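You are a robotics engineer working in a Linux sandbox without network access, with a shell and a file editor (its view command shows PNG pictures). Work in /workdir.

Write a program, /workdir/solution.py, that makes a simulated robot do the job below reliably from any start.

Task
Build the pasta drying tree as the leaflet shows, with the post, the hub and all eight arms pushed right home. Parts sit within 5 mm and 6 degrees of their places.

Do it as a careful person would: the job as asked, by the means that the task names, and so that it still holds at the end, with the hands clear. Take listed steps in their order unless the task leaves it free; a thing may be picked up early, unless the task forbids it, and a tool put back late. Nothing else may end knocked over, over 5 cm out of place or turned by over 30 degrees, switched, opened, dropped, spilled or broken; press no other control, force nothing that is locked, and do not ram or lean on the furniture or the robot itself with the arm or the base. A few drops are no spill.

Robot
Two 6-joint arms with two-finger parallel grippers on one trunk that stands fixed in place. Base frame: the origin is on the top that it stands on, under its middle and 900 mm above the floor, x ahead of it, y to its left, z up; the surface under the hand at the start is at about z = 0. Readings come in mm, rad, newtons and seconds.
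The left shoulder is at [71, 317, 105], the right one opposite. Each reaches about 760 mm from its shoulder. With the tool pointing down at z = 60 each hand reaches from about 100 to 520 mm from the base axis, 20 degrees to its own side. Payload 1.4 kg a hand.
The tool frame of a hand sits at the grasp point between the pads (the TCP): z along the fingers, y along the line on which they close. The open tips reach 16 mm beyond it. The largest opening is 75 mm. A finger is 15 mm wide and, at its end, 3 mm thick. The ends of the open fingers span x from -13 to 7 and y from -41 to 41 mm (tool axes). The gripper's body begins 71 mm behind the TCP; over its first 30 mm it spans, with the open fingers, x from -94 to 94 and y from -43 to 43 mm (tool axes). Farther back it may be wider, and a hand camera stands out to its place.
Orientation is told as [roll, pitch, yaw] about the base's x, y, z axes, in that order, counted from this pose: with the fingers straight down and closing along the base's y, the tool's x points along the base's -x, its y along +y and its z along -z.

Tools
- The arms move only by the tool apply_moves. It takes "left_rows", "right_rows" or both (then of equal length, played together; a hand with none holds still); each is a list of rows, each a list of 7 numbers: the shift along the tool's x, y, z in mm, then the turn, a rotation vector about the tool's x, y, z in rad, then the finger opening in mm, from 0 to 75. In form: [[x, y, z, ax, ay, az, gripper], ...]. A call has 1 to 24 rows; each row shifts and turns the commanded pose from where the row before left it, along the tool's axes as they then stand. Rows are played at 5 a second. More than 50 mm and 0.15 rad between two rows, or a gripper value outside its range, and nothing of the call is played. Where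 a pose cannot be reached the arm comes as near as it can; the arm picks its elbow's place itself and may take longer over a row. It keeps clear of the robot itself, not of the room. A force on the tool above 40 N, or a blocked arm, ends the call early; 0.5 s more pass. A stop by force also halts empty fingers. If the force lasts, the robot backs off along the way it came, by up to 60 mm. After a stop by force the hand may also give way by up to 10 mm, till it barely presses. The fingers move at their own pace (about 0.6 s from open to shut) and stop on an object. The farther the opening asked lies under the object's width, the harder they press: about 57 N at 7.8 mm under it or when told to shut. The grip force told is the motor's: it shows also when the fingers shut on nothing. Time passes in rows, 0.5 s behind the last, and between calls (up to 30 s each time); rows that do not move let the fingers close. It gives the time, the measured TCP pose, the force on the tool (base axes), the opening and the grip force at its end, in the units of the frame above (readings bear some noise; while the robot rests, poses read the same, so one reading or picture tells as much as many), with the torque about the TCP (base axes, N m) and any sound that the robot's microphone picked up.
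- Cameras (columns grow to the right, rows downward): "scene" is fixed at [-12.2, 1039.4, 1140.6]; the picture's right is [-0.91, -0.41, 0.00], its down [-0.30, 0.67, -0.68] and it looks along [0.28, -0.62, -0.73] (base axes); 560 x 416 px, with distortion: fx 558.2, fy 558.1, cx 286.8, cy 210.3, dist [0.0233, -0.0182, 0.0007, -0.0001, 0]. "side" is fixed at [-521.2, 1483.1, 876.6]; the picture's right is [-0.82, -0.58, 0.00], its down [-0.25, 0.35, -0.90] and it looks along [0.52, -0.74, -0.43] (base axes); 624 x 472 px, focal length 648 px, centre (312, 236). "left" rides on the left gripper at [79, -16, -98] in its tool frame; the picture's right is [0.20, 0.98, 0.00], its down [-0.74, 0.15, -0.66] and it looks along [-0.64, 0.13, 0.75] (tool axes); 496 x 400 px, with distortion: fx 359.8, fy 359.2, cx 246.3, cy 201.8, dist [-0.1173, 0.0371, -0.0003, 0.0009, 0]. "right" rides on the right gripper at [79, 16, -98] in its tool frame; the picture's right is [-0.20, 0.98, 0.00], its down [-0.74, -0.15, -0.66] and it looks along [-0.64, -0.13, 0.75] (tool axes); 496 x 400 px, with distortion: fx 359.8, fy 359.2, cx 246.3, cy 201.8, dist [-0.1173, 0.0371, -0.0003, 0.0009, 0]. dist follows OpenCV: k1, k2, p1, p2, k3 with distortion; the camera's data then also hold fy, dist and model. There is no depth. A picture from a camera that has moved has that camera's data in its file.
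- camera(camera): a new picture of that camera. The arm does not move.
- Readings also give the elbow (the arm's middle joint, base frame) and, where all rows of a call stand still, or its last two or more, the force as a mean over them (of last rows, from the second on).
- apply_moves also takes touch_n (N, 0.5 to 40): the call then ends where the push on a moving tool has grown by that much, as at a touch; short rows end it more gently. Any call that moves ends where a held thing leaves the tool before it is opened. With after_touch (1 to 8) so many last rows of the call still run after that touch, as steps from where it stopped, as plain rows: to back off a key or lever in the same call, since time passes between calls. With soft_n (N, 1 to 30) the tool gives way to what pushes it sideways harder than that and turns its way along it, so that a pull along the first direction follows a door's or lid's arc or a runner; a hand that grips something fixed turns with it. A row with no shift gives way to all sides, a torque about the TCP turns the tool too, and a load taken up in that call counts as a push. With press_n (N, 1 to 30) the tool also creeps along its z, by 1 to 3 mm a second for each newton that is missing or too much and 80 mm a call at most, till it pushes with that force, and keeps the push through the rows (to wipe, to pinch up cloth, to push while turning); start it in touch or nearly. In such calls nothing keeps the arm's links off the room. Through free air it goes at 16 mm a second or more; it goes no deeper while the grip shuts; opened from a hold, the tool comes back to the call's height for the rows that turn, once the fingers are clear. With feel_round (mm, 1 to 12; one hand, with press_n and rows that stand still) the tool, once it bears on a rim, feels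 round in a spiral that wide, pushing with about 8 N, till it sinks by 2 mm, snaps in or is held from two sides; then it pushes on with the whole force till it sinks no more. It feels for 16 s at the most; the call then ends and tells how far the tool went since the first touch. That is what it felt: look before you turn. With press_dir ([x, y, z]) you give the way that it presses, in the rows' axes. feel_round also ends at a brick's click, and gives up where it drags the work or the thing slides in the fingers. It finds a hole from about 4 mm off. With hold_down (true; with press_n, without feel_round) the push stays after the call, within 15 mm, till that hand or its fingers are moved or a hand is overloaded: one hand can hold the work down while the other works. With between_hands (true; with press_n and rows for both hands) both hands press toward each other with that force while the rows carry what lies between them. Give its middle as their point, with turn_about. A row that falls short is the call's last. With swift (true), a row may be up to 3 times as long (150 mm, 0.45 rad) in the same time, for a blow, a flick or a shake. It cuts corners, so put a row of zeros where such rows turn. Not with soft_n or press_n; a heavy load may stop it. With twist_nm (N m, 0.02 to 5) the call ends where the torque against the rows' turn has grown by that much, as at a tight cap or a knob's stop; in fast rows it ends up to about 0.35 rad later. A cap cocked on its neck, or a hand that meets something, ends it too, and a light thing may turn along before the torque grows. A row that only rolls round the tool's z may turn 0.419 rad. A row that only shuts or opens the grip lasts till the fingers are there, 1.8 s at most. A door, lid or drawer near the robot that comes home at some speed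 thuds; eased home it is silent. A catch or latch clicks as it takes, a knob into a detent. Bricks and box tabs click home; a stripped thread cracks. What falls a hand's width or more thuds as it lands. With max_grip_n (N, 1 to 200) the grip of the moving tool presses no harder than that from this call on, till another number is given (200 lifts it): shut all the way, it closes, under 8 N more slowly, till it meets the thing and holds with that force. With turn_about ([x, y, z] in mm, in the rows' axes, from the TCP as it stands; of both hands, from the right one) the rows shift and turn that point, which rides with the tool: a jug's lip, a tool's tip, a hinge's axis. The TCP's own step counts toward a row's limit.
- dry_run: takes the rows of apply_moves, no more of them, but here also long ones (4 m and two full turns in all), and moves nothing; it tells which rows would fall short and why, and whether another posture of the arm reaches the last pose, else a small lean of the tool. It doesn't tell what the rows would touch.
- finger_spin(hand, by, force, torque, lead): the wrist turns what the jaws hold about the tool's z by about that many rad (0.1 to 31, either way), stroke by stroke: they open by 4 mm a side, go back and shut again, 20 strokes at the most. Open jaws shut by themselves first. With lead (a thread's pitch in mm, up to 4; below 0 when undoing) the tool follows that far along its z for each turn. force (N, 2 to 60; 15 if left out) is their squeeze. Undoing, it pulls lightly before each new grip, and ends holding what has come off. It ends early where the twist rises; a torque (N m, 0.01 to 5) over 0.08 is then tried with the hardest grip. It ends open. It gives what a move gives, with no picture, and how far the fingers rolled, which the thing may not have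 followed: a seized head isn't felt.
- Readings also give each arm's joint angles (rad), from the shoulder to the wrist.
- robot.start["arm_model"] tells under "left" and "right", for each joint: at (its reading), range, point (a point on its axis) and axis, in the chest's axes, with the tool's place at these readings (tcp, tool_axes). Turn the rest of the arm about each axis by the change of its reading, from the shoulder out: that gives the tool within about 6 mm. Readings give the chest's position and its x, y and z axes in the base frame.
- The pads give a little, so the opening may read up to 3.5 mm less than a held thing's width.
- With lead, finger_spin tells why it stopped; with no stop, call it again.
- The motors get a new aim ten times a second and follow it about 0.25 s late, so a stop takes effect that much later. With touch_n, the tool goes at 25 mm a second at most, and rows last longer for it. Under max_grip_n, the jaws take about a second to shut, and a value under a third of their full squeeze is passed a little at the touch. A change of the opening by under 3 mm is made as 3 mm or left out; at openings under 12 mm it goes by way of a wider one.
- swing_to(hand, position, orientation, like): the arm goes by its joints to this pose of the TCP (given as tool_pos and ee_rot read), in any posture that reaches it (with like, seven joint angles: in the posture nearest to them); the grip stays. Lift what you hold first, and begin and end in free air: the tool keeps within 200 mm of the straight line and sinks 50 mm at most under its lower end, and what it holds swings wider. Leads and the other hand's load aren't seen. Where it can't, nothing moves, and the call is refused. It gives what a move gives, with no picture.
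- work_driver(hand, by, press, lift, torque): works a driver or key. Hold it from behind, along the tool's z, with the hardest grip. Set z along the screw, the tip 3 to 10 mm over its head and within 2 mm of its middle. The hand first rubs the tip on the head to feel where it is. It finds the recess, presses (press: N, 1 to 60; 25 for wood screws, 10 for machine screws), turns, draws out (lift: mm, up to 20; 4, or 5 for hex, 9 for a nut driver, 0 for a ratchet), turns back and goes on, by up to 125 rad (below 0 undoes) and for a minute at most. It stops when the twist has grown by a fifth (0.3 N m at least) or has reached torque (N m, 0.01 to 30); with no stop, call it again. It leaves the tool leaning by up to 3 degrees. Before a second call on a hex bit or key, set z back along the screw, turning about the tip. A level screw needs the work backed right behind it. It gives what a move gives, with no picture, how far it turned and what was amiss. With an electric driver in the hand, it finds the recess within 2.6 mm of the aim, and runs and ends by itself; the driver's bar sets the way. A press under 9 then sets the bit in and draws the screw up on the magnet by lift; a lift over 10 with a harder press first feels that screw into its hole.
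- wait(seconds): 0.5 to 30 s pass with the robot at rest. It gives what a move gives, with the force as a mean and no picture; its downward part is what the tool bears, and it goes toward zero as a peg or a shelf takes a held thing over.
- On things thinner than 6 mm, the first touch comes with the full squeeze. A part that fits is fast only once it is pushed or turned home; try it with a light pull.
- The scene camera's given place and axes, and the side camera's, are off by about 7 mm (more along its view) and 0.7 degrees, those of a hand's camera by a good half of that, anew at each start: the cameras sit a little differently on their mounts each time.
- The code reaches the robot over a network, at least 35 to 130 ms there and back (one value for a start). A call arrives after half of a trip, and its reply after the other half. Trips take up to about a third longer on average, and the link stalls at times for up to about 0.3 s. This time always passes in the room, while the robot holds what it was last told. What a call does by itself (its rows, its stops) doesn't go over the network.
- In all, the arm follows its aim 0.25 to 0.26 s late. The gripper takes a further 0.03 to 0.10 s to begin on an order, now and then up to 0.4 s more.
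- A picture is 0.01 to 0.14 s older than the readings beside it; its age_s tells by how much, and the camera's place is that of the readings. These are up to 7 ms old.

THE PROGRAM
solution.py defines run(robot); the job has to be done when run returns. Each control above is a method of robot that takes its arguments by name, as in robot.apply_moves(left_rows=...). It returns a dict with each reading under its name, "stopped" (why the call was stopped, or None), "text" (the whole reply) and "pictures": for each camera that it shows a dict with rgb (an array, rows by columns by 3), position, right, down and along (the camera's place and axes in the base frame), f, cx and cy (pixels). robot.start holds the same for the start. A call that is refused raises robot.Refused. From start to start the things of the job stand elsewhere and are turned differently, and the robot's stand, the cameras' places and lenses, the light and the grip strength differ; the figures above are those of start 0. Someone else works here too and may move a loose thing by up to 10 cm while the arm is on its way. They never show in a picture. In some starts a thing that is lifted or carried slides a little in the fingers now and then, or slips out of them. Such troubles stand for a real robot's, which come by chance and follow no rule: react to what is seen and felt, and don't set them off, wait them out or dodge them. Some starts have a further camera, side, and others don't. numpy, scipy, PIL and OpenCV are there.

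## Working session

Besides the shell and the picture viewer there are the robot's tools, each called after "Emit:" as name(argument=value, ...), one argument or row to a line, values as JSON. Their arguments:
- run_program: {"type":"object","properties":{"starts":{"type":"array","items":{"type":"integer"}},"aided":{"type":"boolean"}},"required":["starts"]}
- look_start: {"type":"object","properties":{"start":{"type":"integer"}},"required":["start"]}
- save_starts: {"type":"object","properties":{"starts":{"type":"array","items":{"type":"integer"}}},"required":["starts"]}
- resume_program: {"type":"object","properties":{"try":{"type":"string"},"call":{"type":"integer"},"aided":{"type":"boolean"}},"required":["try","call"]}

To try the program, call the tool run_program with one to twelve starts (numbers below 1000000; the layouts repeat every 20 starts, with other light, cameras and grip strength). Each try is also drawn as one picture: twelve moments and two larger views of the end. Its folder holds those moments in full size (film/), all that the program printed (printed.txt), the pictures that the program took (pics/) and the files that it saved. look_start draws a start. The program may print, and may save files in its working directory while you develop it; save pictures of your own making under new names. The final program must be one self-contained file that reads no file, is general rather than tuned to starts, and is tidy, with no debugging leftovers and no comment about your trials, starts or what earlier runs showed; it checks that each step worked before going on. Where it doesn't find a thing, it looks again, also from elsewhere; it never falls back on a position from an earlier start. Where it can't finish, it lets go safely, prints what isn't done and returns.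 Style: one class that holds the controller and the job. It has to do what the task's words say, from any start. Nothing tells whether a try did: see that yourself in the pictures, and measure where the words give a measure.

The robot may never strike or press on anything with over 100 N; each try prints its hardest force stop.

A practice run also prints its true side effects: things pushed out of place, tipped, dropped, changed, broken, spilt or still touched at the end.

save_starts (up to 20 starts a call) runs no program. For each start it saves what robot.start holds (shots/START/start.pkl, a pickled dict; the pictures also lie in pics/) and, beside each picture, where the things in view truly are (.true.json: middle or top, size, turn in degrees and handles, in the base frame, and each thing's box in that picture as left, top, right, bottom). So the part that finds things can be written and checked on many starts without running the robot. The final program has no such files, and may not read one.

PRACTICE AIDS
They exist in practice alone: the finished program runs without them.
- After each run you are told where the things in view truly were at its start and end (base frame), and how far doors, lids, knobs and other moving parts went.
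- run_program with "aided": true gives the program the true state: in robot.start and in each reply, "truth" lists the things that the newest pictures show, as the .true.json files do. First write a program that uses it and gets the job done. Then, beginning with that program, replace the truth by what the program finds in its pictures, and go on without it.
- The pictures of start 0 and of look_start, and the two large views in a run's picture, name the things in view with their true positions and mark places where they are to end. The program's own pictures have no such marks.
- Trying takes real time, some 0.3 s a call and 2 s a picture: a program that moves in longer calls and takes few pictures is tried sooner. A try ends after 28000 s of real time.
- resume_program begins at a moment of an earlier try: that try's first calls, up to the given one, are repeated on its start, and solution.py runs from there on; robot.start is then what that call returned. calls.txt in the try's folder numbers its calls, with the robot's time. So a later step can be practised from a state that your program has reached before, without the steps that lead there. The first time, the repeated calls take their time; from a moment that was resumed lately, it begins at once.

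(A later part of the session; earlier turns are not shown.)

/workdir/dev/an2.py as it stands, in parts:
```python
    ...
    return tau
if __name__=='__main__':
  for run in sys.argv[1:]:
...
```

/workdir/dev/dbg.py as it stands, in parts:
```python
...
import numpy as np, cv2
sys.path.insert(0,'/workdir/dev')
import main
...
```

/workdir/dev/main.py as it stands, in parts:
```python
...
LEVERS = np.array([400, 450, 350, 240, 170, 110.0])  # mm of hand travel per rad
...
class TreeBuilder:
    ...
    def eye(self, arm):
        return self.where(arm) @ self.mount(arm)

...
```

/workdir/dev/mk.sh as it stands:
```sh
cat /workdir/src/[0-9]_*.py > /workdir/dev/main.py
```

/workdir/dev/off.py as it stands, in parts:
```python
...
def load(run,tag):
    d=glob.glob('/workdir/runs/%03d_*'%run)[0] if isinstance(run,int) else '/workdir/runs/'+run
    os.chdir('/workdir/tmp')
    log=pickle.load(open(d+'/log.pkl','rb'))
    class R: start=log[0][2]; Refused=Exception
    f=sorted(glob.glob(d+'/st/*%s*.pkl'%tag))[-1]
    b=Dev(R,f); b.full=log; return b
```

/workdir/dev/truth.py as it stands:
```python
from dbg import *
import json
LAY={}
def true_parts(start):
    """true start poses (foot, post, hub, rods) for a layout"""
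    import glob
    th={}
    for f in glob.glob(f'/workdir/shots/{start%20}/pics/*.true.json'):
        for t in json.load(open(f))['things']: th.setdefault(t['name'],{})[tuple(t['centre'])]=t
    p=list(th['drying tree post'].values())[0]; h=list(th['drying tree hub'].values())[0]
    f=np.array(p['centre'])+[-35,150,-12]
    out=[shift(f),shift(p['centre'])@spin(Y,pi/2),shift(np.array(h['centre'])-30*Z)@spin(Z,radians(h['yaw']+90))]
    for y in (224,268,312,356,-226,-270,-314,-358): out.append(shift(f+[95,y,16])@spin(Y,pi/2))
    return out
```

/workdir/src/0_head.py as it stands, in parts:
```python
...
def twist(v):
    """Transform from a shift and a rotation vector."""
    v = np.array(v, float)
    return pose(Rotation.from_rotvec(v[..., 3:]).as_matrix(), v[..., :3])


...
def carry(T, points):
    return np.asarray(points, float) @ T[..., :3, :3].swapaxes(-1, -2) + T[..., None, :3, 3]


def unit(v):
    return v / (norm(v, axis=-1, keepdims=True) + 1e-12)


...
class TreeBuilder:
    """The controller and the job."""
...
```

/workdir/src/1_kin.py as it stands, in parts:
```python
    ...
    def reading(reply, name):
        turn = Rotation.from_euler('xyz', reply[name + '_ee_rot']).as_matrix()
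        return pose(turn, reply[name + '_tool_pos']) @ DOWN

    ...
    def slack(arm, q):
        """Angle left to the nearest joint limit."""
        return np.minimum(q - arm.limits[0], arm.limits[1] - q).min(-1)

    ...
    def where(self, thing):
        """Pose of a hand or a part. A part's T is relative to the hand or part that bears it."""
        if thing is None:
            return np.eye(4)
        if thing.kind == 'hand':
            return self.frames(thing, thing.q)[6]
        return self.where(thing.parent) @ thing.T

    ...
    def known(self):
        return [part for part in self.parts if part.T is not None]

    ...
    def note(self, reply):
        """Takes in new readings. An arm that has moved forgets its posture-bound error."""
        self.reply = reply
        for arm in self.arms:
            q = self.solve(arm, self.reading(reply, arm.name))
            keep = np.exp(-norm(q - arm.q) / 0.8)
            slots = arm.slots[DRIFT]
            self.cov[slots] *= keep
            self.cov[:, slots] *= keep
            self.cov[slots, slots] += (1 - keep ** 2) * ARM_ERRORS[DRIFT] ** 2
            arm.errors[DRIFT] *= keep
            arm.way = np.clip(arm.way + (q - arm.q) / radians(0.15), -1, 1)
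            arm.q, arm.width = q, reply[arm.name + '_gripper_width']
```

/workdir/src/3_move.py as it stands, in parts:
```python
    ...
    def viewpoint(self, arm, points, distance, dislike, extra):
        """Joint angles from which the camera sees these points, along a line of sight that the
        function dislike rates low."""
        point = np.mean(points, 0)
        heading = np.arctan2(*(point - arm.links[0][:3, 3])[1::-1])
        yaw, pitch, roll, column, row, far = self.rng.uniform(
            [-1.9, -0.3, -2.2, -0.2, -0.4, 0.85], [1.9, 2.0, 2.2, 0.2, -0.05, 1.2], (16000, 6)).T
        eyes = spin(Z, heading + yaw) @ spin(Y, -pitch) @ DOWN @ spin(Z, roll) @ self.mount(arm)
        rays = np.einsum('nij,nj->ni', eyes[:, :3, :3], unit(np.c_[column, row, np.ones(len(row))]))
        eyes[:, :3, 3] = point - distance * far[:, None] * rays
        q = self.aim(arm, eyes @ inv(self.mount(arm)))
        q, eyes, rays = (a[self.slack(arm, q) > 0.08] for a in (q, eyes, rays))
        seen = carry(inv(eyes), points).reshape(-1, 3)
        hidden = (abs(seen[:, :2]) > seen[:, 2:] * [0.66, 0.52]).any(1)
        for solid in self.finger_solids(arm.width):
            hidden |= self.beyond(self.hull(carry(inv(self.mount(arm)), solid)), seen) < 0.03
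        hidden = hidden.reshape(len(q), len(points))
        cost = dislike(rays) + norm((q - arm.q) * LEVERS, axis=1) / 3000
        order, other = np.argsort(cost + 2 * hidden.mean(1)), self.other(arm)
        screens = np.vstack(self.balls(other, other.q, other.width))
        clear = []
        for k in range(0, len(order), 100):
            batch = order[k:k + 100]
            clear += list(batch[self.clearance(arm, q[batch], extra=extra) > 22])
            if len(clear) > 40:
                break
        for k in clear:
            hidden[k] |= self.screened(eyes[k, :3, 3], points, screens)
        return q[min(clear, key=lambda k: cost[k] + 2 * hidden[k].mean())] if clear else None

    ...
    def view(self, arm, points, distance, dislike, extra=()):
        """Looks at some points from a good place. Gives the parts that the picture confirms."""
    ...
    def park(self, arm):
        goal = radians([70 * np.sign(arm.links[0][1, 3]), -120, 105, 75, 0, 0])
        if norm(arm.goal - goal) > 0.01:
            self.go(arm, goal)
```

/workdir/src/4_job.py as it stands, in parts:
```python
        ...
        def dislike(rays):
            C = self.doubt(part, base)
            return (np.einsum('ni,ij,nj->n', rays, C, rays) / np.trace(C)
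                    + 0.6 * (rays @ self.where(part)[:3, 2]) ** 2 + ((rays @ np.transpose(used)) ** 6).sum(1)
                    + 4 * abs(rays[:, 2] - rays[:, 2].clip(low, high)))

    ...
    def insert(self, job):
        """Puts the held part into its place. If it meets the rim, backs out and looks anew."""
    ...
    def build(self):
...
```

```bash
cd /workdir; export OMP_NUM_THREADS=1; cat > dev/mock.py <<'E'
import sys; sys.path.insert(0,'/workdir/dev')
from truth import *
class Mock:
    Refused=KeyError
    def __init__(s,start):
        s.start=pickle.load(open(f'/workdir/shots/{start%20}/start.pkl','rb'))
        s.T={n:TreeBuilder.reading(s.start,n) for n in ('left','right')}; s.w={n:75. for n in s.T}; s.calls=0; s.rows=0; s.b=None
    def reply(s):
        r={'stopped':None}
        for n,T in s.T.items():
            r[n+'_tool_pos']=T[:3,3]; r[n+'_ee_rot']=Rotation.from_matrix((T@inv(DOWN))[:3,:3]).as_euler('xyz'); r[n+'_gripper_width']=s.w[n]
        return r
    def apply_moves(s,**k):
        s.calls+=1
        for key,rows in k.items():
            if not key.endswith('rows'): continue
            n=key[:-5]; s.rows+=len(rows)
            for row in rows:
                assert norm(row[:3])<=50 and norm(row[3:6])<=0.15,row
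                s.T[n]=s.T[n]@twist(row[:6]); s.w[n]=row[6] or KIT[s.b.job.part.kind].width-1
        return s.reply()
    def wait(s,**k): return s.reply()
class B(TreeBuilder):
    looks=0
    def survey(s):
        for p,T in zip(s.parts,true_parts(s.layout)): s.put(p,None,T,.1,.1)
        ends = np.vstack([carry(s.where(rod), [ROD_HALF * Z, -ROD_HALF * Z]) for rod in s.rods])
        s.bench = np.array([ends.min(0)[:2] - 115, ends.max(0)[:2] + [30, 115]])
        for a in s.arms: s.park(a)
    def look(s,arm): s.looks+=1; s.cov=np.eye(s.size)*1e-9; return s.known()
    def snap(s,arm): pass
    def best_pose(s,*a): return 1
    def tell(s,*w):
        if w[0].strip() in VERB: print(*w)
VERB=sys.argv[2].split(',') if len(sys.argv)>2 else ['job']
if __name__=='__main__':
  for st in eval(sys.argv[1]):
    t=time.time(); r=Mock(st); b=r.b=B(r); b.layout=st; b.build()
    print('START',st,'done',sum(bool(p.part) for p in b.places),'calls',r.calls,'rows',r.rows,'looks',b.looks,'cpu',round(time.time()-t),b.where(b.foot)[:2,3])
E
python dev/mock.py "[1]" job,sight > tmp/o1.txt 2>&1 & python dev/mock.py "[8]" "job,sight,seat room" > tmp/o9.txt 2>&1; wait; cat tmp/o1.txt tmp/o9.txt
```

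```text
job post 1 [360.  20.  20.] place 0 left [  6.5   0.  -30. ] [-0.71  0.   -0.71] 0.7071067811865476 20.20873257181288
   sight [ 0.57  0.77 -0.28] 1 0.07 [ 0.01 -0.   42.  ]
   sight [-0.23  0.95 -0.23] 2 0.07 [ 0.01 -0.   42.  ]
job hub 2 [485. 276.   8.] place 1 left [ 0.  0. 53.] [ 0.61  0.47 -0.64] -0.766044443118978 36.69252676729741
   sight [ 0.81  0.58 -0.08] 1 0.07 [-0.  0. 42.]
   sight [-0.15  0.99 -0.04] 2 0.07 [-0.  0. 42.]
job rod 7 [420. -56.  24.] place 4 right [ 5.  0. 12.] [-0.99  0.   -0.13] 0.9914448613738104 17.612421602996825
   sight [ 0.63 -0.04 -0.78] 1 0.2 [-0.49  0.59 43.9 ]
   sight [ 0.41 -0.91 -0.02] 2 0.2 [-0.49  0.59 43.9 ]
job rod 3 [420. 394.  24.] place 6 left [  5.   0. -12.] [-0.71  0.   -0.71] 0.7071067811865476 22.320860802849275
   sight [ 0.38  0.83 -0.41] 1 0.08 [ 0.18  0.25 43.08]
   sight [-0.59  0.8   0.05] 2 0.08 [ 0.18  0.25 43.08]
job rod 8 [ 420. -100.   24.] place 2 right [ 5.  0. 12.] [-0.92  0.   -0.38] 0.9238795325112867 21.337053258632054
   sight [ 0.74 -0.53  0.42] 1 0.13 [ 1.12  0.5  44.92]
   sight [ 0.94 -0.15  0.32] 2 0.13 [ 1.12  0.5  44.92]
job rod 5 [420. 482.  24.] place 8 left [ 5.  0. 36.] [-0.71  0.   -0.71] 0.7071067811865476 23.721522405295403
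   sight [-0.1   0.93 -0.35] 1 0.09 [ 0. -0. 44.]
   sight [0.27 0.92 0.27] 2 0.09 [ 0. -0. 44.]
job rod 4 [420. 438.  24.] place 7 left [ 5.  0. 12.] [-0.71  0.   -0.71] 0.7071067811865476 21.989271037328077
   sight [0.36 0.89 0.27] 1 0.07 [ 0.65  0.44 43.68]
   sight [ 0.58  0.81 -0.1 ] 2 0.07 [ 0.65  0.44 43.68]
job rod 9 [ 420. -144.   24.] place 9 right [ 5.  0. 36.] [-0.71  0.   -0.71] 0.7071067811865476 23.72152324103277
   sight [ 0.7  -0.63 -0.34] 1 0.11 [ 0.93  1.29 43.98]
   sight [ 0.23 -0.97  0.03] 2 0.11 [ 0.93  1.29 43.98]
job rod 10 [ 420. -188.   24.] place 3 right [ 5.  0. 36.] [-0.87  0.   -0.5 ] 0.8660254037844387 18.220363291688358
   sight [ 0.42 -0.77 -0.47] 1 0.16 [-0.29  0.34 45.67]
   sight [ 0.89 -0.41 -0.18] 2 0.16 [-0.29  0.34 45.67]
job rod 6 [420. 526.  24.] place 5 left [ 5.  0. 12.] [-0.97  0.    0.26] -0.9659258262890683 18.32894382779608
   sight [-0.11  0.97 -0.22] 1 0.08 [ 0. -0. 44.]
   sight [ 0.46  0.68 -0.58] 2 0.08 [ 0. -0. 44.]
START 1 done 10 calls 243 rows 2141 looks 122 cpu 62 [355. 150.]
job post 1 [310. 120.  20.] place 0 right [6.5 0.  0. ] [-0.87  0.   -0.5 ] -0.8660254037844387 19.57977356287982
   seat room 75.12316937033256
   sight [ 0.75  0.48 -0.46] 1 0.22 [ 0.13  0.04 42.52]
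   sight [ 0.62 -0.69 -0.38] 2 0.22 [ 0.13  0.04 42.52]
job hub 2 [404. 416.   8.] place 1 left [ 0.  0. 53.] [ 0.81  0.11 -0.57] -0.8191520442889917 29.398807929116728
   seat room 25.514760035081373
   seat room 25.514760035081373
   sight [-0.11  0.99 -0.08] 1 0.05 [-0. -0. 42.]
   sight [ 0.66  0.75 -0.04] 2 0.05 [-0. -0. 42.]
job rod 7 [370.  44.  24.] place 6 right [  5.   0. -12.] [-0.97  0.   -0.26] 0.9659258262890683 18.869739966890357
   seat room 25.077411863882368
   sight [ 0.47 -0.8   0.37] 0 0.18 [ 0.52 -0.28 42.15]
   sight [ 0.47 -0.8   0.37] 0 0.18 [ 0.52 -0.28 42.15]
   sight [ 0.47 -0.8   0.37] 0 0.18 [ 0.52 -0.28 42.15]
   sight [ 0.47 -0.8   0.37] 0 0.18 [ 0.52 -0.28 42.15]
   sight [ 0.47 -0.8   0.37] 0 0.18 [ 0.52 -0.28 42.15]
   sight [ 0.47 -0.8   0.37] 0 0.18 [ 0.52 -0.28 42.15]
Setback: the rod and its place are not seen well enough.
   seat room 25.077394956277594
   sight [ 0.47 -0.8   0.37] 0 0.18 [ 0. -0. 44.]
   sight [ 0.47 -0.8   0.37] 0 0.18 [ 0. -0. 44.]
   sight [ 0.47 -0.8   0.37] 0 0.18 [ 0. -0. 44.]
   sight [ 0.47 -0.8   0.37] 0 0.18 [ 0. -0. 44.]
   sight [ 0.47 -0.8   0.37] 0 0.18 [ 0. -0. 44.]
   sight [ 0.47 -0.8   0.37] 0 0.18 [ 0. -0. 44.]
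Setback: the rod and its place are not seen well enough.
   seat room 25.077394956277594
   sight [ 0.47 -0.8   0.37] 0 0.18 [ 0. -0. 44.]
   sight [ 0.47 -0.8   0.37] 0 0.18 [ 0. -0. 44.]
   sight [ 0.47 -0.8   0.37] 0 0.18 [ 0. -0. 44.]
   sight [ 0.47 -0.8   0.37] 0 0.18 [ 0. -0. 44.]
   sight [ 0.47 -0.8   0.37] 0 0.18 [ 0. -0. 44.]
   sight [ 0.47 -0.8   0.37] 0 0.18 [ 0. -0. 44.]
Setback: the rod and its place are not seen well enough.
   seat room 25.077394956277594
   sight [ 0.47 -0.8   0.37] 0 0.18 [ 0. -0. 44.]
   sight [ 0.47 -0.8   0.37] 0 0.18 [ 0. -0. 44.]
   sight [ 0.47 -0.8   0.37] 0 0.18 [ 0. -0. 44.]
   sight [ 0.47 -0.8   0.37] 0 0.18 [ 0. -0. 44.]
   sight [ 0.47 -0.8   0.37] 0 0.18 [ 0. -0. 44.]
   sight [ 0.47 -0.8   0.37] 0 0.18 [ 0. -0. 44.]
Setback: the rod and its place are not seen well enough.
   seat room 25.077394956278212
   sight [ 0.47 -0.8   0.37] 0 0.18 [ 0. -0. 44.]
   sight [ 0.47 -0.8   0.37] 0 0.18 [ 0. -0. 44.]
   sight [ 0.47 -0.8   0.37] 0 0.18 [ 0. -0. 44.]
   sight [ 0.47 -0.8   0.37] 0 0.18 [ 0. -0. 44.]
   sight [ 0.47 -0.8   0.37] 0 0.18 [ 0. -0. 44.]
   sight [ 0.47 -0.8   0.37] 0 0.18 [ 0. -0. 44.]
Setback: the rod and its place are not seen well enough.
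   seat room 25.077394956277594
   sight [ 0.47 -0.8   0.37] 0 0.18 [ 0. -0. 44.]
   sight [ 0.47 -0.8   0.37] 0 0.18 [ 0. -0. 44.]
   sight [ 0.47 -0.8   0.37] 0 0.18 [ 0. -0. 44.]
   sight [ 0.47 -0.8   0.37] 0 0.18 [ 0. -0. 44.]
   sight [ 0.47 -0.8   0.37] 0 0.18 [ 0. -0. 44.]
   sight [ 0.47 -0.8   0.37] 0 0.18 [ 0. -0. 44.]
Setback: the rod and its place are not seen well enough.
   seat room 25.077394956277594
   sight [ 0.47 -0.8   0.37] 0 0.18 [ 0. -0. 44.]
   sight [ 0.47 -0.8   0.37] 0 0.18 [ 0. -0. 44.]
   sight [ 0.47 -0.8   0.37] 0 0.18 [ 0. -0. 44.]
   sight [ 0.47 -0.8   0.37] 0 0.18 [ 0. -0. 44.]
   sight [ 0.47 -0.8   0.37] 0 0.18 [ 0. -0. 44.]
   sight [ 0.47 -0.8   0.37] 0 0.18 [ 0. -0. 44.]
Setback: the rod and its place are not seen well enough.
   seat room 25.077394956277594
   sight [ 0.47 -0.8   0.37] 0 0.18 [ 0. -0. 44.]
   sight [ 0.47 -0.8   0.37] 0 0.18 [ 0. -0. 44.]
   sight [ 0.47 -0.8   0.37] 0 0.18 [ 0. -0. 44.]
   sight [ 0.47 -0.8   0.37] 0 0.18 [ 0. -0. 44.]
   sight [ 0.47 -0.8   0.37] 0 0.18 [ 0. -0. 44.]
   sight [ 0.47 -0.8   0.37] 0 0.18 [ 0. -0. 44.]
Setback: the rod and its place are not seen well enough.
   seat room 25.077394956277594
   sight [ 0.47 -0.8   0.37] 0 0.18 [ 0. -0. 44.]
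   sight [ 0.47 -0.8   0.37] 0 0.18 [ 0. -0. 44.]
   sight [ 0.47 -0.8   0.37] 0 0.18 [ 0. -0. 44.]
   sight [ 0.47 -0.8   0.37] 0 0.18 [ 0. -0. 44.]
   sight [ 0.47 -0.8   0.37] 0 0.18 [ 0. -0. 44.]
   sight [ 0.47 -0.8   0.37] 0 0.18 [ 0. -0. 44.]
Setback: the rod and its place are not seen well enough.
   seat room 25.077394956277594
   sight [ 0.47 -0.8   0.37] 0 0.18 [ 0. -0. 44.]
   sight [ 0.47 -0.8   0.37] 0 0.18 [ 0. -0. 44.]
   sight [ 0.47 -0.8   0.37] 0 0.18 [ 0. -0. 44.]
   sight [ 0.47 -0.8   0.37] 0 0.18 [ 0. -0. 44.]
   sight [ 0.47 -0.8   0.37] 0 0.18 [ 0. -0. 44.]
   sight [ 0.47 -0.8   0.37] 0 0.18 [ 0. -0. 44.]
Setback: the rod and its place are not seen well enough.
   seat room 25.077394956277594
   sight [ 0.47 -0.8   0.37] 0 0.18 [ 0. -0. 44.]
   sight [ 0.47 -0.8   0.37] 0 0.18 [ 0. -0. 44.]
   sight [ 0.47 -0.8   0.37] 0 0.18 [ 0. -0. 44.]
   sight [ 0.47 -0.8   0.37] 0 0.18 [ 0. -0. 44.]
   sight [ 0.47 -0.8   0.37] 0 0.18 [ 0. -0. 44.]
   sight [ 0.47 -0.8   0.37] 0 0.18 [ 0. -0. 44.]
Setback: the rod and its place are not seen well enough.
   seat room 25.077394956277594
   sight [ 0.47 -0.8   0.37] 0 0.18 [ 0. -0. 44.]
   sight [ 0.47 -0.8   0.37] 0 0.18 [ 0. -0. 44.]
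   sight [ 0.47 -0.8   0.37] 0 0.18 [ 0. -0. 44.]
   sight [ 0.47 -0.8   0.37] 0 0.18 [ 0. -0. 44.]
   sight [ 0.47 -0.8   0.37] 0 0.18 [ 0. -0. 44.]
   sight [ 0.47 -0.8   0.37] 0 0.18 [ 0. -0. 44.]
Setback: the rod and its place are not seen well enough.
START 8 done 2 calls 76 rows 668 looks 41 cpu 33 [296.08 238.38]
```

```bash
cd /workdir; export OMP_NUM_THREADS=1; python - <<'E'
s=open('src/3_move.py').read()
s=s.replace("[-1.9, -0.3, -2.2, -0.2, -0.4, 0.85], [1.9, 2.0, 2.2, 0.2, -0.05, 1.2], (16000, 6)).T","[-2.4, -0.6, -2.2, -0.3, -0.4, 0.8], [2.4, 2.0, 2.2, 0.3, 0.05, 1.6], (30000, 6)).T")
s=s.replace("q, eyes, rays = (a[self.slack(arm, q) > 0.08] for a in (q, eyes, rays))","q, eyes, rays, far = (a[self.slack(arm, q) > 0.08] for a in (q, eyes, rays, far))")
s=s.replace("cost = dislike(rays) + norm((q - arm.q) * LEVERS, axis=1) / 3000","cost = dislike(rays) + abs(far - 1) + norm((q - arm.q) * LEVERS, axis=1) / 3000")
open('src/3_move.py','w').write(s)
s=open('dev/mock.py').read()
s=s.replace("    def snap(s,arm)","""    def view(s,arm,points,*a):
        r=super().view(arm,points,*a)
        if 'view' in VERB:
            d=np.mean(points,0)-s.eye(arm)[:3,3]; print('      view',unit(d),round(norm(d)),'' if r else 'NONE')
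        return r
    def snap(s,arm)""")
open('dev/mock.py','w').write(s)
E
sh dev/mk.sh
python dev/mock.py "[3]" job,view > tmp/o1.txt 2>&1 & python dev/mock.py "[8]" "job,view" > tmp/o9.txt 2>&1; wait; cat tmp/o1.txt tmp/o9.txt | cut -c1-130 | head -90
```

```text
job post 1 [360. 120.  20.] place 0 right [ 6.5  0.  30. ] [-0.92  0.   -0.38] -0.9238795325112867 15.74236411806658
      view [ 0.77  0.09 -0.63] 305 
      view [ 0.57 -0.71 -0.42] 263 
job hub 2 [387. 424.   8.] place 1 left [ 0.  0. 53.] [ 0.81  0.11 -0.57] -0.8191520442889917 32.35194564040825
      view [0.08 0.77 0.63] 221 
      view [-0.03  1.    0.  ] 205 
      view [0.83 0.52 0.19] 236 
job rod 7 [420.  44.  24.] place 6 right [ 5.  0. 12.] [-0.97  0.   -0.26] 0.9659258262890683 15.51908731466674
      view [ 0.66 -0.69  0.3 ] 219 NONE
      view [ 0.66 -0.69  0.3 ] 219 NONE
      view [ 0.66 -0.69  0.3 ] 219 NONE
      view [ 0.47 -0.75 -0.47] 220 
      view [ 0.47 -0.75 -0.47] 220 NONE
      view [ 0.47 -0.75 -0.47] 220 NONE
Setback: the rod and its place are not seen well enough.
      view [ 0.66 -0.69  0.3 ] 218 NONE
      view [ 0.48 -0.71 -0.51] 255 
      view [ 0.48 -0.71 -0.51] 255 NONE
      view [ 0.48 -0.71 -0.51] 255 NONE
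      view [ 0.48 -0.71 -0.51] 255 NONE
      view [ 0.48 -0.71 -0.51] 255 NONE
Setback: the rod and its place are not seen well enough.
      view [ 0.66 -0.69  0.3 ] 218 NONE
      view [ 0.66 -0.69  0.3 ] 218 NONE
      view [ 0.66 -0.69  0.3 ] 218 NONE
      view [ 0.66 -0.69  0.3 ] 218 NONE
      view [ 0.66 -0.69  0.3 ] 218 NONE
      view [ 0.66 -0.69  0.3 ] 218 NONE
Setback: the rod and its place are not seen well enough.
      view [ 0.4  -0.72 -0.57] 223 
      view [ 0.4  -0.72 -0.57] 223 NONE
      view [ 0.4  -0.72 -0.57] 223 NONE
      view [ 0.4  -0.72 -0.57] 223 NONE
      view [ 0.4  -0.72 -0.57] 223 NONE
      view [ 0.4  -0.72 -0.57] 223 NONE
Setback: the rod and its place are not seen well enough.
      view [ 0.41 -0.77 -0.49] 214 
      view [ 0.41 -0.77 -0.49] 214 NONE
      view [ 0.41 -0.77 -0.49] 214 NONE
      view [ 0.41 -0.77 -0.49] 214 NONE
      view [ 0.41 -0.77 -0.49] 214 NONE
      view [ 0.41 -0.77 -0.49] 214 NONE
Setback: the rod and its place are not seen well enough.
      view [ 0.66 -0.69  0.3 ] 218 NONE
      view [ 0.66 -0.69  0.3 ] 218 NONE
      view [ 0.36 -0.67 -0.65] 246 
      view [ 0.36 -0.67 -0.65] 246 NONE
      view [ 0.49 -0.7  -0.52] 219 
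job rod 8 [420.   0.  24.] place 2 right [  5.   0. -12.] [-0.92  0.   -0.38] 0.9238795325112867 19.008362233415834
      view [ 0.72  0.21 -0.66] 267 
      view [ 0.78 -0.61 -0.15] 266 
job rod 4 [420. 538.  24.] place 4 left [  5.   0. -12.] [-0.99  0.    0.13] -0.9914448613738104 20.15519576537097
      view [0.65 0.5  0.58] 290 
      view [-0.75  0.66  0.11] 255 
job rod 5 [420. 582.  24.] place 8 left [  5.   0. -12.] [-0.97  0.    0.26] -0.9659258262890683 19.154471729788362
      view [0.72 0.69 0.07] 274 
      view [-0.54  0.83 -0.13] 276 
job rod 3 [420. 494.  24.] place 5 left [ 5.  0. 24.] [-0.71  0.   -0.71] 0.7071067811865476 21.48201078712293
      view [0.32 0.85 0.42] 234 
      view [ 0.74  0.52 -0.43] 240 
job rod 9 [420. -44.  24.] place 7 right [ 5.  0. 12.] [-0.71  0.   -0.71] 0.7071067811865476 22.48560829501247
      view [ 0.86 -0.49 -0.15] 217 
      view [ 0.16 -0.79 -0.59] 223 
job rod 10 [420. -88.  24.] place 9 right [ 5.  0. 36.] [-0.71  0.   -0.71] 0.7071067811865476 16.988486268420893
      view [ 0.74  0.1  -0.67] 285 
      view [ 0.31 -0.75 -0.58] 256 
job rod 6 [420. 626.  24.] place 3 left [5. 0. 0.] [-0.97  0.    0.26] -0.9659258262890683 17.381894316603407
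      view [-0.16  0.85 -0.51] 262 
      view [-0.55  0.79  0.28] 351 
START 3 done 10 calls 276 rows 2604 looks 131 cpu 100 [334.22 233.13]
job post 1 [310. 120.  20.] place 0 right [6.5 0.  0. ] [-0.87  0.   -0.5 ] -0.8660254037844387 19.57977356287982
      view [ 0.78 -0.36 -0.51] 266 
      view [ 0.82  0.3  -0.49] 298 
job hub 2 [404. 416.   8.] place 1 left [ 0.  0. 53.] [ 0.81  0.11 -0.57] -0.8191520442889917 29.400118169483058
      view [-0.09  0.81  0.58] 195 
      view [-0.1  1.   0. ] 206 
      view [0.85 0.51 0.17] 212 
job rod 7 [370.  44.  24.] place 6 right [  5.   0. -12.] [-0.97  0.   -0.26] 0.9659258262890683 18.869739966890357
      view [ 0.56 -0.76  0.34] 192 NONE
      view [ 0.56 -0.76  0.34] 192 NONE
      view [ 0.56 -0.76  0.34] 192 NONE
      view [ 0.56 -0.76  0.34] 192 NONE
      view [ 0.56 -0.76  0.34] 192 NONE
      view [ 0.56 -0.76  0.34] 192 NONE
Setback: the rod and its place are not seen well enough.
      view [ 0.55 -0.76  0.35] 192 NONE
      view [ 0.55 -0.76  0.35] 192 NONE
      view [ 0.55 -0.76  0.35] 192 NONE
      view [ 0.55 -0.76  0.35] 192 NONE
      view [ 0.55 -0.76  0.35] 192 NONE
```

```bash
cd /workdir; ls; ls dev src runs | head -100; wc -l src/*.py; cat src/0_head.py
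```

```text
dev
pics
runs
shots
solution.py
src
src_old1
start0
tmp
dev:
__pycache__
an1.py
an2.py
an3.py
an4.py
body.py
cal.py
cal2.py
cam.py
dbg.py
fing.py
fit.py
k2.py
kin.py
main.py
mk.sh
mock.py
mont.py
off.py
st1.py
st2.py
st3.py
st4.py
st5.py
st6.py
st7.py
st8.py
truth.py
xp.py

runs:
002_start4
003_start1
004_start1
005_start1
005_start9
006_start1
007_start1
008_start1
009_start1
010_start1
011_start1
012_start1
013_start1
014_start1
015_start1
016_start1
017_start1
018_start1
019_start1
020_start1
021_start1
022_start1

src:
0_head.py
1_kin.py
2_vis.py
3_move.py
4_job.py
  196 src/0_head.py
  175 src/1_kin.py
  402 src/2_vis.py
  210 src/3_move.py
  370 src/4_job.py
 1353 total
"""Builds the pasta drying tree: post into foot, hub onto post, a cross of arms, then four more.

The robot's readings are some degrees off, so one Kalman filter holds the errors of both robot
arms and the poses of all parts, and fits the parts' outlines to every hand-camera picture. One
hand puts a part in while the other hand's camera watches it. The tree's arms are called rods
here. Lengths are in mm, angles in rad.
"""
from types import SimpleNamespace

import cv2
import numpy as np
from numpy import pi, radians
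from numpy.linalg import inv, norm
from scipy.optimize import linear_sum_assignment
from scipy.spatial.transform import Rotation

X, Y, Z = np.eye(3)
Rec = type('Rec', (SimpleNamespace,), {'__eq__': object.__eq__})  # a record, equal to itself alone


def pose(R=np.eye(3), p=(0, 0, 0)):
    """4 x 4 transform; like the helpers below it also takes stacks."""
    R, p = np.asarray(R, float), np.asarray(p, float)
    T = np.zeros(np.broadcast_shapes(R.shape[:-2], p.shape[:-1]) + (4, 4))
    T[..., :3, :3], T[..., :3, 3], T[..., 3, 3] = R, p, 1
    return T


def shift(p):
    return pose(p=p)


def spin(axis, angle):
    """Turn about X, Y or Z."""
    k = int(np.argmax(axis))
    i, j = (k + 1) % 3, (k + 2) % 3
    T = np.zeros(np.shape(angle) + (4, 4))
    T[..., k, k] = T[..., 3, 3] = 1
    T[..., i, i] = T[..., j, j] = np.cos(angle)
    T[..., j, i], T[..., i, j] = np.sin(angle), -np.sin(angle)
    return T


def twist(v):
    """Transform from a shift and a rotation vector."""
    v = np.array(v, float)
    return pose(Rotation.from_rotvec(v[..., 3:]).as_matrix(), v[..., :3])


def untwist(T):
    return np.concatenate([T[..., :3, 3], Rotation.from_matrix(T[..., :3, :3]).as_rotvec()], -1)


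def screw(T):
    """Maps a small twist in frame T to the same motion in the base frame."""
    R = T[:3, :3]
    return np.block([[R, np.cross(np.eye(3), T[:3, 3]) @ R], [np.zeros((3, 3)), R]])


def carry(T, points):
    return np.asarray(points, float) @ T[..., :3, :3].swapaxes(-1, -2) + T[..., None, :3, 3]


def unit(v):
    return v / (norm(v, axis=-1, keepdims=True) + 1e-12)


def wrap(angle, period=2 * pi):
    return (angle + period / 2) % period - period / 2


def beads(a, b, radius):
    """Spheres (x, y, z, radius) strung from a to b."""
    n = int(np.ceil(norm(np.subtract(b, a)) / max(1.1 * radius, 10))) + 1
    return np.c_[np.linspace(a, b, n), np.full(n, radius)]


def carry_balls(T, balls):
    radii = np.broadcast_to(balls[:, 3:], T.shape[:-2] + (len(balls), 1))
    return np.concatenate([carry(T, balls[:, :3]), radii], -1)


def ring(radius, z, n):
    a = np.arange(n) * 2 * pi / n
    return np.c_[radius * np.cos(a), radius * np.sin(a), np.full(n, z)]


def square(half, z):
    return np.array([[half, half, z], [-half, half, z], [-half, -half, z], [half, -half, z]])


def disc(radius, z0, z1, bevel, n=48):
    """Corners of a cylinder with rounded rims."""
    steps = [(bevel, 0), (0.3 * bevel, 0.3 * bevel), (0, bevel)]
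    return np.vstack([ring(radius - a, z, n) for a, b in steps for z in (z0 + b, z1 - b)])


def bar(half, z0, z1, bevel):
    """Corners of a square bar with bevelled edges."""
    low = half - bevel
    return np.vstack([square(1, z + s * dz) * [a, b, 1] for z, s in ((z0, 1), (z1, -1))
                      for a, b, dz in ((low, low, 0), (half, low, bevel), (low, half, bevel))])


def bar_grips(depth, alongs):
    """Tool poses on a bar that lies with its x up."""
    along, pitch, flip = np.reshape(np.meshgrid(alongs, np.arange(-45, 46, 7.5), (0, pi)), (3, -1))
    return shift(depth * X + np.outer(along, Z)) @ spin(Y, -pi / 2 - radians(pitch)) @ spin(Z, flip)


def knob_grips():
    heading, pitch = radians(np.reshape(np.meshgrid(np.arange(0, 45, 7.5), (45, 50, 55, 60)), (2, -1)))
    return shift(53 * Z) @ spin(Z, heading) @ spin(Y, pi - pitch)


DOWN = spin(Y, pi)

# The kit. Each part goes into its seat along its own -z, by its depth, with the point lead ahead.
BOARD = 8.0
FOOT_HEIGHT = 26.0
SHOULDER, TENON = 110.0, 20.0
HUB_RADIUS, HUB_HEIGHT, HOLE_LEVEL, HOLE_DEPTH = 40.0, 34.0, 18.4, 22.0
KNOB_LEVEL = 51.0
ROD_HALF = 85.0
HOLE_FRAMES = (spin(Z, np.arange(8) * pi / 4) @ shift([HUB_RADIUS, 0, HOLE_LEVEL])
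               @ spin(Y, radians(82)))
RACK_RAILS = np.vstack([beads([-6, -30, z], [-6, 30, z], 4) for z in (-55, 55)])  # about a rod on it
KIT = {
    'foot': Rec(solids=[('wood', disc(80, 0, FOOT_HEIGHT, 2, 96))],
                holes=[(shift(FOOT_HEIGHT * Z), square(8.3, -0.6))],
                hull=[(80, 0, FOOT_HEIGHT)], balls=np.c_[ring(66, 13, 24), np.full(24, 14)]),
    'post': Rec(solids=[('wood', bar(12, -SHOULDER, SHOULDER, 1.1)),
                        ('wood', bar(8.2, SHOULDER, SHOULDER + TENON, 0.8)),
                        ('wood', bar(8.2, -SHOULDER - TENON, -SHOULDER, 0.8))],
                holes=[], hull=[(15, -130, 130)], balls=beads(-117 * Z, 117 * Z, 15),
                grips=bar_grips(6.5, (-30, -15, 0, 15, 30)), width=24, opening=55,
                lead=-SHOULDER - TENON, depth=TENON, push=3.0),
    'hub': Rec(solids=[('wood', disc(HUB_RADIUS, 0, HUB_HEIGHT, 2.2)),
                       ('red', np.vstack([ring(11, 42, 32), disc(15, 44, 60, 2.8, 32)])),
                       ('mask', disc(11, HUB_HEIGHT, 43, 0, 12))],
               holes=[(T, ring(6.25, -1.8, 16)) for T in HOLE_FRAMES] + [(DOWN, square(8.3, -0.6))],
               hull=[(HUB_RADIUS, 0, HUB_HEIGHT), (15, HUB_HEIGHT, 60)],
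               balls=np.c_[ring(24, 17, 8), np.full(8, 19)],
               grips=knob_grips(), width=30, opening=55, lead=0, depth=TENON, push=3.0),
    'rod': Rec(solids=[('wood', disc(6, -ROD_HALF, ROD_HALF, 1.5, 24))],
               holes=[], hull=[(6, -ROD_HALF, ROD_HALF)], balls=beads(-80 * Z, 80 * Z, 7),
               grips=bar_grips(5, (-12, 0, 12, 24, 36)), width=12, opening=42,
               lead=-ROD_HALF, depth=HOLE_DEPTH, push=1.5),
}

# The robot.
JOINTS = [0, 1, 3, 4, 5, 6]
AXES = [Z, Y, Y, Y, Z, X]
STIFFNESS = np.array([320, 320, 320, 20, 14, 10.0])  # N m / rad
LEVERS = np.array([400, 450, 350, 240, 170, 110.0])  # mm of hand travel per rad
MASSES = [(1, 1.24, [132, 0, 0]), (2, 0.85, [126, 0, 0]), (3, 0.46, [52, 0, 30]),
          (4, 0.35, [25, 0, 0]), (6, 0.65, [-38, 0, -85])]  # frame, kg, centre
# Sections of a finger: x from, x to, inner and outer face (from the opening), z.
FINGER = [(-5.6, 6.5, 0.2, 3.0, 16), (-28.8, 6.8, 0.8, 7.6, -11.2), (-62, 7, 3.3, 23.5, -50),
          (-80, 8, 3.3, 26, -71)]
# Spread of an arm's errors. Per joint: offset, give per N m, play under gravity, play by the
# way it last moved, and a rest that changes with posture. Then base, camera mount, edge bias.
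ARM_ERRORS = np.r_[radians([1.2, 1.2, 1.2, 2.2, 2.2, 2.2]),
                   radians([0.05, 0.08, 0.08, 0.2, 0.35, 0.6]), radians([0.15] * 6),
                   radians([0.05] * 6), radians([0.05, 0.05, 0.05, 0.12, 0.12, 0.12]),
                   [8] * 3, radians([0.6] * 3), 2.6, 2.6, 4.2, radians([0.25] * 3), 0.2]
USUAL_ERRORS = np.r_[np.zeros(6), radians([0, 0.04, 0.04, 0.45, 0.75, 0.3]),
                     radians([0, 0, 0, 0.1, 0.15, 0.05]), radians([-0.09, -0.04, 0, 0, 0, -0.02]),
                     np.zeros(19)]
DRIFT, BASE, MOUNT, BIAS = np.arange(24, 30), np.arange(30, 36), np.arange(36, 42), 42


class TreeBuilder:
    """The controller and the job."""

    def __init__(self, robot):
        self.robot = robot
        self.rng = np.random.default_rng(0)
        self.size = 0
        self.left, self.right = self.arms = [self.make_arm(name) for name in ('left', 'right')]
        kinds = ['foot', 'post', 'hub'] + ['rod'] * 8
        self.parts = [Rec(name=f'{kind} {k}', kind=kind, slots=self.reserve(6), T=None, parent=None)
                      for k, kind in enumerate(kinds)]
        self.foot, self.post, self.hub, *self.rods = self.parts
        self.places, self.job = self.make_places(), None
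        self.cov = np.zeros((self.size, self.size))
        for arm in self.arms:
            self.cov[arm.slots, arm.slots] = ARM_ERRORS ** 2
        self.bench = np.array([[0, -250], [470, 620.0]])  # corners of the area free of clutter
        self.note(robot.start)

    def reserve(self, n):
        """Indices of n new entries in the filter's state."""
        self.size += n
        return np.arange(self.size - n, self.size)
```

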